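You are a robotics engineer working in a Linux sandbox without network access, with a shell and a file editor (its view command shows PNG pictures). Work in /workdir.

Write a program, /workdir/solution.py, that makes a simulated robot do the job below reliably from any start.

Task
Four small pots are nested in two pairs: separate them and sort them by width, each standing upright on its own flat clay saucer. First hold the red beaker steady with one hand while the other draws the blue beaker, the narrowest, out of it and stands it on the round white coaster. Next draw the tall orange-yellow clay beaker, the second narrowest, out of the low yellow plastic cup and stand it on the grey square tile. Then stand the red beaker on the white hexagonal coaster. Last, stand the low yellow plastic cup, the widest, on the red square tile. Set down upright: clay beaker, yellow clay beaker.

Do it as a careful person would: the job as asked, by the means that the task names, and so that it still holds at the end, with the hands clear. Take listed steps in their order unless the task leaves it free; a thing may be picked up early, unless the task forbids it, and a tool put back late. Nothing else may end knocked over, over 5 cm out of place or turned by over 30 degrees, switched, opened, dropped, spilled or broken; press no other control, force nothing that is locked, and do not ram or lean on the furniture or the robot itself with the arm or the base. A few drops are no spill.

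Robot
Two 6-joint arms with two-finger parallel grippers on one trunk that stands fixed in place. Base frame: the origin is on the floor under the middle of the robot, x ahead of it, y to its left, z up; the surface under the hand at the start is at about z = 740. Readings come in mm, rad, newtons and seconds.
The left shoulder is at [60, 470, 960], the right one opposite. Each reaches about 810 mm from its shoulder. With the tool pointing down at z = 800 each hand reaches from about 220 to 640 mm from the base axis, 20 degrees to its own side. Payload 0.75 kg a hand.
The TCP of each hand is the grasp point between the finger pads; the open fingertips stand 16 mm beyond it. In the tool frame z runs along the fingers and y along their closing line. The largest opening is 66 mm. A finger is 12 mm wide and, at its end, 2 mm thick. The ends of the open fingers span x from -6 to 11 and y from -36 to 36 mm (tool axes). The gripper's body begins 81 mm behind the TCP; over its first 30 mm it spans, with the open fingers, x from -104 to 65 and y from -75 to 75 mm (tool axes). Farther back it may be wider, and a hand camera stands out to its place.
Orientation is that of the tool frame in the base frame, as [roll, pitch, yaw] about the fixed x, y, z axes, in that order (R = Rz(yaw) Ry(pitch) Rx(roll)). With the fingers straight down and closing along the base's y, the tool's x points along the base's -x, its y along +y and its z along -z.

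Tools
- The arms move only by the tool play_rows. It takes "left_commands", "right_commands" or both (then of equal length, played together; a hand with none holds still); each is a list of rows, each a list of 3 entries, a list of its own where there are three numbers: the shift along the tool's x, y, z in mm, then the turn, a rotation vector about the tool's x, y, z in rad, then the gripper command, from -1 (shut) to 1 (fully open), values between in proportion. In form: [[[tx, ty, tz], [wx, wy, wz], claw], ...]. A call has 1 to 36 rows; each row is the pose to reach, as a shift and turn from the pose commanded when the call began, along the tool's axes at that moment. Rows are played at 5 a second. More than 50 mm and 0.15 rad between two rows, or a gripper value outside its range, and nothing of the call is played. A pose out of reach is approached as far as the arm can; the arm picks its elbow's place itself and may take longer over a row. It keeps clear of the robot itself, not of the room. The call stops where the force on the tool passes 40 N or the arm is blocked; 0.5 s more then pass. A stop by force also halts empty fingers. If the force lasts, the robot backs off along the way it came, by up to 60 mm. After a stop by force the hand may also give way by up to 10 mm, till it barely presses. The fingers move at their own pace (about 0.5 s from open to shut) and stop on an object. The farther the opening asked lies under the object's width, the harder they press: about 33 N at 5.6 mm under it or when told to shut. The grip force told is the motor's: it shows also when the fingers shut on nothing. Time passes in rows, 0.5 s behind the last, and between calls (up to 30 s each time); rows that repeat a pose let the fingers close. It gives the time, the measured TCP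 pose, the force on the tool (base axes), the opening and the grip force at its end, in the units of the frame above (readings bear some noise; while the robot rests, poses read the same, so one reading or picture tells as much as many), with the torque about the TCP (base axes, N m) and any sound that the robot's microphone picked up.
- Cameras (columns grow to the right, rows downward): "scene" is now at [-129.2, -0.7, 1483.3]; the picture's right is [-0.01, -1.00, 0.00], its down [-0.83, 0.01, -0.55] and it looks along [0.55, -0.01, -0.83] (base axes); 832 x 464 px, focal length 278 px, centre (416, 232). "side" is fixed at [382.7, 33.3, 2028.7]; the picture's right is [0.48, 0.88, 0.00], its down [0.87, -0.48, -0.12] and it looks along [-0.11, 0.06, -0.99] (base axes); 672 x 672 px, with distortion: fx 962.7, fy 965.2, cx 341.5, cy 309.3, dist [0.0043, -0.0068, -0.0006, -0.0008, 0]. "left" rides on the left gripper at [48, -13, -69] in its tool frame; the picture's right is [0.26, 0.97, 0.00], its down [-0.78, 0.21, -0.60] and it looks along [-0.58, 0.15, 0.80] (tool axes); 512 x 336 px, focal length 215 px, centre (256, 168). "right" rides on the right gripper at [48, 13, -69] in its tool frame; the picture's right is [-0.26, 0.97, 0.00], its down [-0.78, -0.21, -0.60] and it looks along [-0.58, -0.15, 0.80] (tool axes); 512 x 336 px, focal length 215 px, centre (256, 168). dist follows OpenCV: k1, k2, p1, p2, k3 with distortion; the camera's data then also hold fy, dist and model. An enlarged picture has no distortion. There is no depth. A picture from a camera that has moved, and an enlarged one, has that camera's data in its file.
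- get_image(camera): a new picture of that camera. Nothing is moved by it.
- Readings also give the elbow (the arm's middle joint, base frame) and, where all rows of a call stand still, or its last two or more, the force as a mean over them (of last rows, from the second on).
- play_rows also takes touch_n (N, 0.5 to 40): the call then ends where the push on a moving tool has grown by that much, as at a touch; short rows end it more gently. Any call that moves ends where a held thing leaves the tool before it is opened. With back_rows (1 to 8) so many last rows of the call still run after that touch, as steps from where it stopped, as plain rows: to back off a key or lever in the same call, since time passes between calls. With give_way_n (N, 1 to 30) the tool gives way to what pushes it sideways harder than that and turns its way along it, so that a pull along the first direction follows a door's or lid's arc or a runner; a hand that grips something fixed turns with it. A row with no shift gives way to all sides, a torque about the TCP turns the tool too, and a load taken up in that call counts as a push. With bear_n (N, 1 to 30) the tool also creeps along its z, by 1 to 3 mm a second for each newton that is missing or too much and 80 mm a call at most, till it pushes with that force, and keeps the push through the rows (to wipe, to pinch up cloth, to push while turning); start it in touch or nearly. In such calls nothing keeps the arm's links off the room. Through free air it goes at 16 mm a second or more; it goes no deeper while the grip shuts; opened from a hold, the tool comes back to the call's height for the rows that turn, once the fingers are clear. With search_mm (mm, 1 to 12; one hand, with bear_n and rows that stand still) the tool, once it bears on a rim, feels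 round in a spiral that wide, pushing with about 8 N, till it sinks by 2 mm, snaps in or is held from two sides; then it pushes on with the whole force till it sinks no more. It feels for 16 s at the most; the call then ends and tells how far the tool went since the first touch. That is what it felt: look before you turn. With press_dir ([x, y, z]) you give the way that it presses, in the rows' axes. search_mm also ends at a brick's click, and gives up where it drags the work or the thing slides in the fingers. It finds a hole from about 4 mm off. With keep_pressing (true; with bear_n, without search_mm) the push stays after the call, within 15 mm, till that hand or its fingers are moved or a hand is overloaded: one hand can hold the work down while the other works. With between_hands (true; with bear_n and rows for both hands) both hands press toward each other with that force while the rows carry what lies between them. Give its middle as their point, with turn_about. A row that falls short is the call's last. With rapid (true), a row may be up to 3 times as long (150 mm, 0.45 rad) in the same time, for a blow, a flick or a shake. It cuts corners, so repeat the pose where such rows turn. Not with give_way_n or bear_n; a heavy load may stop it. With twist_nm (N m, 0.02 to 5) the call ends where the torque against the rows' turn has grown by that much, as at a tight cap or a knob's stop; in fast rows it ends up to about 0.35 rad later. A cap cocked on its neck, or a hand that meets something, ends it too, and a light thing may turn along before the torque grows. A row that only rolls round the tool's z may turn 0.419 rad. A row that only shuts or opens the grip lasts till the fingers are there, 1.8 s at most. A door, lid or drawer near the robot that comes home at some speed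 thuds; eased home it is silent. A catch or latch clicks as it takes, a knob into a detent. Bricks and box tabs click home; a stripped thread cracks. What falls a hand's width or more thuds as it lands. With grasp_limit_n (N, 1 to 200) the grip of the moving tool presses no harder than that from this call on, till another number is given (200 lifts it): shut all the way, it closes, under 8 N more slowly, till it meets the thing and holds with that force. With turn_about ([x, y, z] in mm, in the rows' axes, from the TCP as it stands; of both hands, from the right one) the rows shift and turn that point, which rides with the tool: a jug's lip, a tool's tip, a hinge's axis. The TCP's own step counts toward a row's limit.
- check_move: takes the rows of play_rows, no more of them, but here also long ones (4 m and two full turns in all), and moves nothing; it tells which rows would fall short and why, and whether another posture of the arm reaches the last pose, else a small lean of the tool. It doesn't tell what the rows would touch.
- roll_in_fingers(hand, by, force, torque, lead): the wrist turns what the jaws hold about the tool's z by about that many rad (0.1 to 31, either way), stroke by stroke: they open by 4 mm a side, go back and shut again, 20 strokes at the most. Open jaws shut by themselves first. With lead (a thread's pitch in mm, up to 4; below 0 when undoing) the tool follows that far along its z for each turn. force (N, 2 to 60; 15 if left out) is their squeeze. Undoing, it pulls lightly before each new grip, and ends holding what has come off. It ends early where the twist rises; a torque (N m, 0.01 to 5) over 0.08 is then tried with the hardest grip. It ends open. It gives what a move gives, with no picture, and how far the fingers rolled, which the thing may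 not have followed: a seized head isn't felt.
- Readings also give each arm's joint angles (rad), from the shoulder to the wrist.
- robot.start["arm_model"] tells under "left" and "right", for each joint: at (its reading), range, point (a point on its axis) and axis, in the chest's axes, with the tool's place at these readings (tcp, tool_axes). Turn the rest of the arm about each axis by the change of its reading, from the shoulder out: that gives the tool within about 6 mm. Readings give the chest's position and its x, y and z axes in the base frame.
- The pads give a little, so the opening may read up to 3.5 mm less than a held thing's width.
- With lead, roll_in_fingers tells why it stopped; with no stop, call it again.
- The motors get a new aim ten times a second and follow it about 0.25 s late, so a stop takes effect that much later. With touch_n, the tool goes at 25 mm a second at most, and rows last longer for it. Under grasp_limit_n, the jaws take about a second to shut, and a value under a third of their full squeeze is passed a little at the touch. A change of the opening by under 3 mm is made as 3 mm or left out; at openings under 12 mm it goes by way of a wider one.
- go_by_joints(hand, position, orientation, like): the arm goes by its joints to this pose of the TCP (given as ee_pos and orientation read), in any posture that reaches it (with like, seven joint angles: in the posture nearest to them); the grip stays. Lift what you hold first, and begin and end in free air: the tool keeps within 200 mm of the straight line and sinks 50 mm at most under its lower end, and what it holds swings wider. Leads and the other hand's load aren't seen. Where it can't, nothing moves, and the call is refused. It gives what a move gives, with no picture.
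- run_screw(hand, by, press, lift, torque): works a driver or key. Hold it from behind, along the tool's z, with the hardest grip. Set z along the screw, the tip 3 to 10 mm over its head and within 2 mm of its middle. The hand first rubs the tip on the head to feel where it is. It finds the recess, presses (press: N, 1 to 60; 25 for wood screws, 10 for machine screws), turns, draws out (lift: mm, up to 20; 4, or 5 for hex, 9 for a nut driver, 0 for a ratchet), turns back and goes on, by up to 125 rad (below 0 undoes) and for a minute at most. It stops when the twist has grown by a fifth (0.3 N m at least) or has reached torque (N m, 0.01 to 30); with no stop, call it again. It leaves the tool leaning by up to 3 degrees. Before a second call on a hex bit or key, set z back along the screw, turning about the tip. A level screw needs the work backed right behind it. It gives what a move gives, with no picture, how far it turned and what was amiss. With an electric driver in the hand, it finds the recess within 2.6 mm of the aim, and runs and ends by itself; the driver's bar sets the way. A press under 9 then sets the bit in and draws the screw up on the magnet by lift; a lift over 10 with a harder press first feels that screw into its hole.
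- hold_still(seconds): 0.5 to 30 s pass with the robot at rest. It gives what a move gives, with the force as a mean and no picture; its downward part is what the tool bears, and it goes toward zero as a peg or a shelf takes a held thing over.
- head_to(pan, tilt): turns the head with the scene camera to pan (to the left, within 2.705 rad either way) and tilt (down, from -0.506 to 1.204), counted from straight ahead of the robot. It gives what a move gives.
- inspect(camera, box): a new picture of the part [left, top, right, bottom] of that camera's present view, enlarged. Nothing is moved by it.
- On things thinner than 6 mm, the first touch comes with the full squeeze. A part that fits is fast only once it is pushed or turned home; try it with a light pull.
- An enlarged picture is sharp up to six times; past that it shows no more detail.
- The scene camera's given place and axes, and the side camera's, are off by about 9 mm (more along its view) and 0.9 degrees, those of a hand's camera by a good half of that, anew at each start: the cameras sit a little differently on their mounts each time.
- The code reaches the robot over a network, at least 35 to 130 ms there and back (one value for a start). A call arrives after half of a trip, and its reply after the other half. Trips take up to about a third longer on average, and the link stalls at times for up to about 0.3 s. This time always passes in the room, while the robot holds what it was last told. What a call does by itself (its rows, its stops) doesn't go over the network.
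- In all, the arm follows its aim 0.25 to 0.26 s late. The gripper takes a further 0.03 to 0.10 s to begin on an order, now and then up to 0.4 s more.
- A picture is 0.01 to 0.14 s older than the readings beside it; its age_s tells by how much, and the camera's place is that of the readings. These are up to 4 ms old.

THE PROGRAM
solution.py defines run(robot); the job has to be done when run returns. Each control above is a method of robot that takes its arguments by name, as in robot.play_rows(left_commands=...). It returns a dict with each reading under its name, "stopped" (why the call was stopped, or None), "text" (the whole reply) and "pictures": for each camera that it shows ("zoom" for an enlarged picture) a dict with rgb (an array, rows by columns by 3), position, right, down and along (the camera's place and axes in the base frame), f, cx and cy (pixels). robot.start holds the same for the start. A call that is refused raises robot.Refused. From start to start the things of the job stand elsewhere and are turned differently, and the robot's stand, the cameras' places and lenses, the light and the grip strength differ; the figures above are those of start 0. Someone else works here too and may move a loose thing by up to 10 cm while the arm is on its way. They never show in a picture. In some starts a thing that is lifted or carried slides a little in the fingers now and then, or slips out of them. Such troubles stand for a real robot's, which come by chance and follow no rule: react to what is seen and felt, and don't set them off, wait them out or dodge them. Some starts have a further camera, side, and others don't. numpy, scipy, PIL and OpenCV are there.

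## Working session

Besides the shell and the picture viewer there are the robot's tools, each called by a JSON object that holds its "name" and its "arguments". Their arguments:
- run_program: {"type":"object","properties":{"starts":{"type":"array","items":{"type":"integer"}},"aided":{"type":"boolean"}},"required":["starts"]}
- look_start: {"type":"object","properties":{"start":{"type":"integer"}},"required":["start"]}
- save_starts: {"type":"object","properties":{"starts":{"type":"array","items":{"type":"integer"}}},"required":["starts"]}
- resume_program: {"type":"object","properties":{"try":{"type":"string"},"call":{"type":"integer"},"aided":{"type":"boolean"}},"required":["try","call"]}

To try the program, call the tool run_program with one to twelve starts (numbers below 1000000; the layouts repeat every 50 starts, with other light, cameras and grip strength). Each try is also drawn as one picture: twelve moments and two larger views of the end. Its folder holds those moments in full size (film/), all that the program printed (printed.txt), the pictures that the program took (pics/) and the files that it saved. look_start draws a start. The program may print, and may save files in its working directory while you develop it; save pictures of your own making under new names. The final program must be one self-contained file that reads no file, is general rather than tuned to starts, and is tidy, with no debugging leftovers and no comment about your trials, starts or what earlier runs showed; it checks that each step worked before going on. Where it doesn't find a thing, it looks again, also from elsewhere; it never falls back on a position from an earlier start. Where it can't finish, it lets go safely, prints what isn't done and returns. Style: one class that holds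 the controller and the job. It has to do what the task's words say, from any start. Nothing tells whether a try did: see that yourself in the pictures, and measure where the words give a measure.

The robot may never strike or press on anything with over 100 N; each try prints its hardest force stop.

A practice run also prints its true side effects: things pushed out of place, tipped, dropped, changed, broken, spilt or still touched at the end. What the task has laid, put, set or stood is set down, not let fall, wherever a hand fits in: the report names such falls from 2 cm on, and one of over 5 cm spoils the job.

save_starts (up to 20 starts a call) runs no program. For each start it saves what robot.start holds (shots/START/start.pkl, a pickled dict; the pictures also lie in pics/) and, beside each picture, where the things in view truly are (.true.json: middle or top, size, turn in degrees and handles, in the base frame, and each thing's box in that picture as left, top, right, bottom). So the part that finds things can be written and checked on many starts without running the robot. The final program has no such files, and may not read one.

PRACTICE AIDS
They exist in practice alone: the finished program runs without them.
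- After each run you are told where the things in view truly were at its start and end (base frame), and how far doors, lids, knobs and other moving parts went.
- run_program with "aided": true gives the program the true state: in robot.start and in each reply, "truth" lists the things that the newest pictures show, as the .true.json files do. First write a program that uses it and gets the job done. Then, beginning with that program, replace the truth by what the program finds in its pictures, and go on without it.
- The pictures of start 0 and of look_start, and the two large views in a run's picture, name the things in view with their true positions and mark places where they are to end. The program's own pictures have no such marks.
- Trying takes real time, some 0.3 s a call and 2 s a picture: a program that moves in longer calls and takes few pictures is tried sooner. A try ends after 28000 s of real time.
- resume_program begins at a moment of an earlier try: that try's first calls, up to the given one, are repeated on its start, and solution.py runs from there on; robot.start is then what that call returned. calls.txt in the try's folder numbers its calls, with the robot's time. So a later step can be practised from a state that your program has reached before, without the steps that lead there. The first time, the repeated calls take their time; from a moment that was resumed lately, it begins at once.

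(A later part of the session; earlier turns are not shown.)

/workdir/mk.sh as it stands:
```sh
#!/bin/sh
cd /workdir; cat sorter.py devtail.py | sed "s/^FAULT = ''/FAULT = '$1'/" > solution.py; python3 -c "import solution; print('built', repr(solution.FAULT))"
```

{"name": "run_program", "arguments": {"starts": [310,311,322,325,331,337], "aided": true}}

```text
start 310: the program ran to its end; ended at 509 s after 359 calls; force stops 0; side effects: none; picture: runs/024_start310/film.png
truly, at the start (base frame, mm): red clay beaker middle [319.0, 140.0, 767.0], turned -90.0 degrees; blue clay beaker middle [320.0, 139.0, 781.0], turned -90.0 degrees; round clay coaster middle [463.0, 229.0, 743.0], turned 59.0 degrees; yellow clay beaker middle [320.0, -60.0, 775.0], turned -90.0 degrees; damp clay tile middle [338.0, -203.0, 743.0], turned 27.0 degrees; hexagonal clay coaster middle [406.0, 90.0, 743.0], turned 68.0 degrees; yellow slip cup middle [320.0, -60.0, 756.0], turned -90.0 degrees; red clay ornament middle [428.0, -37.0, 743.0], turned -5.0 degrees; dry clay vase middle [555.0, -20.0, 780.0], turned -90.0 degrees; lump of soft clay middle [570.0, -266.0, 766.0]; canvas board middle [595.0, -270.0, 746.0], turned -90.0 degrees; clay roller middle [655.0, -270.0, 765.0], turned -90.0 degrees; unpainted clay star middle [648.0, -26.0, 752.0], turned -90.0 degrees; ware board middle [595.0, 55.0, 744.0], turned -90.0 degrees; damp clay bowl middle [642.0, 50.0, 762.0], turned -90.0 degrees; wheel speed dial middle [595.0, 280.0, 794.0], turned to 0.0 degrees (shut 0.0, open 120.0)
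truly, at the end (base frame, mm): red clay beaker middle [405.0, 91.0, 773.0], turned -70.0 degrees; blue clay beaker middle [467.0, 226.0, 782.0], turned -40.0 degrees; round clay coaster middle [463.0, 229.0, 743.0], turned 59.0 degrees; yellow clay beaker middle [338.0, -203.0, 778.0], turned -100.0 degrees; damp clay tile middle [338.0, -203.0, 743.0], turned 27.0 degrees; hexagonal clay coaster middle [406.0, 90.0, 743.0], turned 68.0 degrees; yellow slip cup middle [430.0, -37.0, 763.0], turned -94.0 degrees; red clay ornament middle [428.0, -37.0, 743.0], turned -5.0 degrees; kitchen scale tare button middle [534.0, 435.0, 759.0], slid to -0.0 (shut 0.0, open 2.0); wheel speed dial middle [595.0, 280.0, 794.0], turned to 0.0 degrees (shut 0.0, open 120.0); lump of soft clay middle [570.0, -266.0, 766.0]; kitchen scale middle [620.0, 490.0, 749.0], turned -90.0 degrees; canvas board middle [595.0, -270.0, 746.0], turned -90.0 degrees; sanding sponge middle [592.0, -628.0, 753.0]; wheel head middle [700.0, 280.0, 838.0], turned to 0.0 degrees (shut 0.0, open 180.0); clay roller middle [655.0, -270.0, 765.0], turned -90.0 degrees
truly, parts that move: wheel speed dial turns from 0 (shut) to 120 (open) degrees: 0 at the start, 0 to 0 on the way, 0 at the end; wheel head turns from 0 (shut) to 180 (open) degrees: 0 at the start, 0 to 0 on the way, 0 at the end; kitchen scale tare button slides from 0 (shut) to 2 (open) mm: -0 at the start, -0 to -0 on the way, -0 at the end; top drawer slides from 0 (shut) to 304 (open) mm: 0 at the start, 0 to 0 on the way, 0 at the end
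dropped on purpose
neither end of the blue beaker shows clearly
dropped on purpose

start 311: the program ran to its end; ended at 537 s after 225 calls; force stops 0; side effects: finished blue tipped; finished blue on the floor; finished blue was dropped, not set down; picture: runs/024_start311/film.png
truly, at the start (base frame, mm): red clay beaker middle [319.0, 140.0, 767.0], turned -90.0 degrees; blue clay beaker middle [320.0, 140.0, 781.0], turned -90.0 degrees; round clay coaster middle [354.0, 241.0, 743.0], turned 175.0 degrees; yellow clay beaker middle [320.0, -60.0, 775.0], turned -90.0 degrees; damp clay tile middle [345.0, -234.0, 743.0], turned 73.0 degrees; hexagonal clay coaster middle [449.0, 41.0, 743.0], turned -97.0 degrees; yellow slip cup middle [320.0, -60.0, 756.0], turned -90.0 degrees; red clay ornament middle [441.0, -58.0, 743.0], turned 94.0 degrees; wheel speed dial middle [595.0, 280.0, 794.0], turned to 0.0 degrees (shut 0.0, open 120.0); dry clay vase middle [555.0, -20.0, 780.0], turned -90.0 degrees; damp clay cup middle [640.0, 135.0, 774.0], turned -90.0 degrees; ware board middle [595.0, 55.0, 744.0], turned -90.0 degrees
truly, at the end (base frame, mm): red clay beaker middle [320.0, 143.0, 767.0], turned -90.0 degrees; blue clay beaker middle [9.0, 397.0, 21.0], turned -149.0 degrees; round clay coaster middle [354.0, 241.0, 743.0], turned 175.0 degrees; yellow clay beaker middle [320.0, -60.0, 775.0], turned -90.0 degrees; damp clay tile middle [345.0, -234.0, 743.0], turned 73.0 degrees; hexagonal clay coaster middle [449.0, 41.0, 743.0], turned -97.0 degrees; yellow slip cup middle [320.0, -60.0, 756.0], turned -90.0 degrees; red clay ornament middle [441.0, -58.0, 743.0], turned 94.0 degrees; kitchen scale tare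 button middle [534.0, 435.0, 759.0], slid to -0.0 (shut 0.0, open 2.0); wheel speed dial middle [595.0, 280.0, 794.0], turned to 0.0 degrees (shut 0.0, open 120.0); lump of soft clay middle [570.0, -265.0, 766.0]; kitchen scale middle [620.0, 490.0, 749.0], turned -90.0 degrees; canvas board middle [595.0, -270.0, 746.0], turned -90.0 degrees; sanding sponge middle [593.0, -627.0, 753.0]; wheel head middle [700.0, 280.0, 838.0], turned to 0.0 degrees (shut 0.0, open 180.0); clay roller middle [655.0, -270.0, 765.0], turned -90.0 degrees
truly, parts that move: wheel speed dial turns from 0 (shut) to 120 (open) degrees: 0 at the start, 0 to 0 on the way, 0 at the end; kitchen scale tare button slides from 0 (shut) to 2 (open) mm: -0 at the start, -0 to -0 on the way, -0 at the end; wheel head turns from 0 (shut) to 180 (open) degrees: 0 at the start, 0 to 0 on the way, 0 at the end; top drawer slides from 0 (shut) to 304 (open) mm: 0 at the start, 0 to 0 on the way, 0 at the end
dropped on purpose
could not find the blue beaker
could not find the blue beaker
could not find the blue beaker
could not find the blue beaker
could not find the blue beaker
Not done: the blue beaker is not on the round white coaster.
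Not done: the orange-yellow clay beaker is not on the grey square tile.
Not done: the red beaker is not on the white hexagonal coaster.
Not done: the yellow plastic cup is not on the red square tile.

start 322: the program ran to its end; ended at 523 s after 351 calls; force stops 0; side effects: none; picture: runs/024_start322/film.png
truly, at the start (base frame, mm): red clay beaker middle [269.0, 190.0, 767.0], turned -90.0 degrees; blue clay beaker middle [270.0, 190.0, 781.0], turned -90.0 degrees; round clay coaster middle [384.0, 282.0, 743.0], turned -58.0 degrees; yellow clay beaker middle [270.0, -10.0, 775.0], turned -90.0 degrees; damp clay tile middle [352.0, -130.0, 743.0], turned 177.0 degrees; hexagonal clay coaster middle [374.0, 128.0, 743.0], turned 29.0 degrees; yellow slip cup middle [270.0, -10.0, 756.0], turned -90.0 degrees; red clay ornament middle [384.0, 23.0, 743.0], turned 143.0 degrees; wheel speed dial middle [545.0, 330.0, 794.0], turned to 0.0 degrees (shut 0.0, open 120.0); dry clay vase middle [505.0, 30.0, 780.0], turned -90.0 degrees; lump of soft clay middle [520.0, -215.0, 766.0]; kitchen scale tare button middle [484.0, 485.0, 759.0], slid to -0.0 (shut 0.0, open 2.0); wheel head middle [650.0, 330.0, 838.0], turned to 0.0 degrees (shut 0.0, open 180.0); mini pottery wheel middle [620.0, 330.0, 787.0], turned -90.0 degrees; canvas board middle [545.0, -220.0, 746.0], turned -90.0 degrees; damp clay cup middle [590.0, 185.0, 774.0], turned -90.0 degrees
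truly, at the end (base frame, mm): red clay beaker middle [373.0, 128.0, 773.0], turned -20.0 degrees; blue clay beaker middle [383.0, 284.0, 782.0], turned -154.0 degrees; round clay coaster middle [384.0, 282.0, 743.0], turned -58.0 degrees; yellow clay beaker middle [351.0, -129.0, 778.0], turned -15.0 degrees; damp clay tile middle [352.0, -130.0, 743.0], turned 177.0 degrees; hexagonal clay coaster middle [374.0, 128.0, 743.0], turned 29.0 degrees; yellow slip cup middle [387.0, 27.0, 763.0], turned -168.0 degrees; red clay ornament middle [384.0, 23.0, 743.0], turned 143.0 degrees; kitchen scale tare button middle [484.0, 485.0, 759.0], slid to -0.0 (shut 0.0, open 2.0); wheel speed dial middle [545.0, 330.0, 794.0], turned to 0.0 degrees (shut 0.0, open 120.0); kitchen scale middle [570.0, 540.0, 749.0], turned -90.0 degrees; sanding sponge middle [543.0, -577.0, 753.0]; wheel head middle [650.0, 330.0, 838.0], turned to 0.0 degrees (shut 0.0, open 180.0); lump of soft clay middle [520.0, -215.0, 766.0]; mini pottery wheel middle [620.0, 330.0, 787.0], turned -90.0 degrees; canvas board middle [545.0, -220.0, 746.0], turned -90.0 degrees
truly, parts that move: wheel speed dial turns from 0 (shut) to 120 (open) degrees: 0 at the start, 0 to 0 on the way, 0 at the end; kitchen scale tare button slides from 0 (shut) to 2 (open) mm: -0 at the start, -0 to -0 on the way, -0 at the end; wheel head turns from 0 (shut) to 180 (open) degrees: 0 at the start, 0 to 0 on the way, 0 at the end
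dropped on purpose
dropped on purpose

start 325: the program ran to its end; ended at 659 s after 307 calls; force stops 0; side effects: yellow cup tipped; finished yellow tipped; finished yellow on the floor; finished yellow was dropped, not set down; picture: runs/024_start325/film.png
truly, at the start (base frame, mm): red clay beaker middle [319.0, 90.0, 767.0], turned -90.0 degrees; blue clay beaker middle [320.0, 89.0, 781.0], turned -90.0 degrees; round clay coaster middle [381.0, 243.0, 743.0], turned -77.0 degrees; yellow clay beaker middle [320.0, -110.0, 775.0], turned -90.0 degrees; damp clay tile middle [288.0, -200.0, 743.0], turned -160.0 degrees; hexagonal clay coaster middle [450.0, 43.0, 743.0], turned 106.0 degrees; yellow slip cup middle [320.0, -110.0, 756.0], turned -90.0 degrees; red clay ornament middle [313.0, -5.0, 743.0], turned 69.0 degrees; dry clay vase middle [555.0, -70.0, 780.0], turned -90.0 degrees; lump of soft clay middle [570.0, -316.0, 766.0]; ware board middle [595.0, 5.0, 744.0], turned -90.0 degrees; unpainted clay star middle [648.0, -76.0, 752.0], turned -90.0 degrees; canvas board middle [595.0, -320.0, 746.0], turned -90.0 degrees; damp clay bowl middle [642.0, 0.0, 762.0], turned -90.0 degrees; clay roller middle [655.0, -320.0, 765.0], turned -90.0 degrees; damp clay cup middle [640.0, 85.0, 774.0], turned -90.0 degrees
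truly, at the end (base frame, mm): red clay beaker middle [321.0, 92.0, 767.0], turned -90.0 degrees; blue clay beaker middle [381.0, 243.0, 782.0], turned -64.0 degrees; round clay coaster middle [382.0, 244.0, 743.0], turned -77.0 degrees; yellow clay beaker middle [220.0, -652.0, 24.0], turned -43.0 degrees; damp clay tile middle [288.0, -200.0, 743.0], turned -160.0 degrees; hexagonal clay coaster middle [450.0, 43.0, 743.0], turned 106.0 degrees; yellow slip cup middle [272.0, -122.0, 771.0], turned -77.0 degrees; red clay ornament middle [313.0, -5.0, 743.0], turned 69.0 degrees; kitchen scale tare button middle [534.0, 385.0, 759.0], slid to -0.0 (shut 0.0, open 2.0); lump of soft clay middle [570.0, -316.0, 766.0]; canvas board middle [595.0, -320.0, 746.0], turned -90.0 degrees; kitchen scale middle [620.0, 440.0, 749.0], turned -90.0 degrees; wheel speed dial middle [595.0, 230.0, 794.0], turned to 0.0 degrees (shut 0.0, open 120.0); clay roller middle [655.0, -320.0, 765.0], turned -90.0 degrees; sanding sponge middle [592.0, -678.0, 753.0]
truly, parts that move: kitchen scale tare button slides from 0 (shut) to 2 (open) mm: -0 at the start, -0 to -0 on the way, -0 at the end; wheel speed dial turns from 0 (shut) to 120 (open) degrees: 0 at the start, 0 to 0 on the way, 0 at the end; wheel head turns from 0 (shut) to 180 (open) degrees: 0 at the start, 0 to 0 on the way, 0 at the end
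dropped on purpose
dropped on purpose
could not find the orange-yellow clay beaker
could not find the orange-yellow clay beaker
could not find the orange-yellow clay beaker
could not find the orange-yellow clay beaker
could not find the orange-yellow clay beaker
Not done: the orange-yellow clay beaker is not on the grey square tile.
Not done: the red beaker is not on the white hexagonal coaster.
Not done: the yellow plastic cup is not on the red square tile.

start 331: the program ran to its end; ended at 720 s after 459 calls; force stops 0; side effects: none; picture: runs/024_start331/film.png
truly, at the start (base frame, mm): red clay beaker middle [319.0, 140.0, 767.0], turned -90.0 degrees; blue clay beaker middle [320.0, 140.0, 781.0], turned -90.0 degrees; round clay coaster middle [389.0, 303.0, 743.0], turned -91.0 degrees; yellow clay beaker middle [320.0, -60.0, 775.0], turned -90.0 degrees; damp clay tile middle [325.0, -159.0, 743.0], turned -18.0 degrees; hexagonal clay coaster middle [466.0, 112.0, 743.0], turned 109.0 degrees; yellow slip cup middle [320.0, -60.0, 756.0], turned -90.0 degrees; red clay ornament middle [287.0, 49.0, 743.0], turned -140.0 degrees; dry clay vase middle [555.0, -20.0, 780.0], turned -90.0 degrees; wheel speed dial middle [595.0, 280.0, 794.0], turned to 0.0 degrees (shut 0.0, open 120.0); ware board middle [595.0, 55.0, 744.0], turned -90.0 degrees; lump of soft clay middle [570.0, -265.0, 766.0]; unpainted clay star middle [648.0, -26.0, 752.0], turned -90.0 degrees; damp clay bowl middle [642.0, 50.0, 762.0], turned -90.0 degrees; damp clay cup middle [640.0, 135.0, 774.0], turned -90.0 degrees; kitchen scale tare button middle [534.0, 435.0, 759.0], slid to -0.0 (shut 0.0, open 2.0)
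truly, at the end (base frame, mm): red clay beaker middle [464.0, 114.0, 773.0], turned -102.0 degrees; blue clay beaker middle [387.0, 304.0, 782.0], turned 140.0 degrees; round clay coaster middle [389.0, 303.0, 743.0], turned -91.0 degrees; yellow clay beaker middle [325.0, -156.0, 778.0], turned 75.0 degrees; damp clay tile middle [325.0, -159.0, 743.0], turned -18.0 degrees; hexagonal clay coaster middle [466.0, 112.0, 743.0], turned 109.0 degrees; yellow slip cup middle [333.0, 93.0, 763.0], turned -102.0 degrees; red clay ornament middle [331.0, 95.0, 743.0], turned -135.0 degrees; kitchen scale tare button middle [534.0, 435.0, 759.0], slid to -0.0 (shut 0.0, open 2.0); wheel speed dial middle [595.0, 280.0, 794.0], turned to 0.0 degrees (shut 0.0, open 120.0); lump of soft clay middle [570.0, -265.0, 766.0]; kitchen scale middle [620.0, 490.0, 749.0], turned -90.0 degrees; canvas board middle [595.0, -270.0, 746.0], turned -90.0 degrees; sanding sponge middle [593.0, -627.0, 753.0]; clay roller middle [655.0, -270.0, 765.0], turned -90.0 degrees; wheel head middle [700.0, 280.0, 838.0], turned to 0.0 degrees (shut 0.0, open 180.0)
truly, parts that move: wheel speed dial turns from 0 (shut) to 120 (open) degrees: 0 at the start, 0 to 0 on the way, 0 at the end; kitchen scale tare button slides from 0 (shut) to 2 (open) mm: -0 at the start, -0 to -0 on the way, -0 at the end; wheel head turns from 0 (shut) to 180 (open) degrees: 0 at the start, 0 to 0 on the way, 0 at the end; top drawer slides from 0 (shut) to 304 (open) mm: 0 at the start, 0 to 0 on the way, 0 at the end
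dropped on purpose
dropped on purpose
the red square tile is no longer where it was

start 337: the program ran to its end; ended at 557 s after 338 calls; force stops 0; side effects: none; picture: runs/024_start337/film.png
truly, at the start (base frame, mm): red clay beaker middle [269.0, 140.0, 767.0], turned -90.0 degrees; blue clay beaker middle [270.0, 140.0, 781.0], turned -90.0 degrees; round clay coaster middle [420.0, 237.0, 743.0], turned 148.0 degrees; yellow clay beaker middle [270.0, -60.0, 775.0], turned -90.0 degrees; damp clay tile middle [329.0, -220.0, 743.0], turned -65.0 degrees; hexagonal clay coaster middle [359.0, 82.0, 743.0], turned -15.0 degrees; yellow slip cup middle [270.0, -60.0, 756.0], turned -90.0 degrees; red clay ornament middle [399.0, -18.0, 743.0], turned 155.0 degrees; dry clay vase middle [505.0, -20.0, 780.0], turned -90.0 degrees; wheel speed dial middle [545.0, 280.0, 794.0], turned to 0.0 degrees (shut 0.0, open 120.0); damp clay cup middle [590.0, 135.0, 774.0], turned -90.0 degrees; lump of soft clay middle [520.0, -265.0, 766.0]; wheel head middle [650.0, 280.0, 838.0], turned to 0.0 degrees (shut 0.0, open 180.0); mini pottery wheel middle [620.0, 280.0, 787.0], turned -90.0 degrees; ware board middle [545.0, 55.0, 744.0], turned -90.0 degrees; unpainted clay star middle [598.0, -26.0, 752.0], turned -90.0 degrees
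truly, at the end (base frame, mm): red clay beaker middle [358.0, 82.0, 773.0], turned -108.0 degrees; blue clay beaker middle [422.0, 236.0, 782.0], turned -61.0 degrees; round clay coaster middle [420.0, 237.0, 743.0], turned 148.0 degrees; yellow clay beaker middle [330.0, -218.0, 778.0], turned -100.0 degrees; damp clay tile middle [329.0, -220.0, 743.0], turned -65.0 degrees; hexagonal clay coaster middle [359.0, 82.0, 743.0], turned -15.0 degrees; yellow slip cup middle [400.0, -15.0, 763.0], turned -160.0 degrees; red clay ornament middle [399.0, -18.0, 743.0], turned 155.0 degrees; kitchen scale tare button middle [484.0, 435.0, 759.0], slid to -0.0 (shut 0.0, open 2.0); wheel speed dial middle [545.0, 280.0, 794.0], turned to 0.0 degrees (shut 0.0, open 120.0); lump of soft clay middle [520.0, -265.0, 766.0]; kitchen scale middle [570.0, 490.0, 749.0], turned -90.0 degrees; canvas board middle [545.0, -270.0, 746.0], turned -90.0 degrees; sanding sponge middle [543.0, -627.0, 753.0]; clay roller middle [605.0, -270.0, 765.0], turned -90.0 degrees; wheel head middle [650.0, 280.0, 838.0], turned to 0.0 degrees (shut 0.0, open 180.0)
truly, parts that move: wheel speed dial turns from 0 (shut) to 120 (open) degrees: 0 at the start, 0 to 0 on the way, 0 at the end; wheel head turns from 0 (shut) to 180 (open) degrees: 0 at the start, 0 to 0 on the way, 0 at the end; kitchen scale tare button slides from 0 (shut) to 2 (open) mm: -0 at the start, -0 to -0 on the way, -0 at the end
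dropped on purpose
dropped on purpose
```

```bash
cd /workdir && ./mk.sh
```

```text
built ''
```

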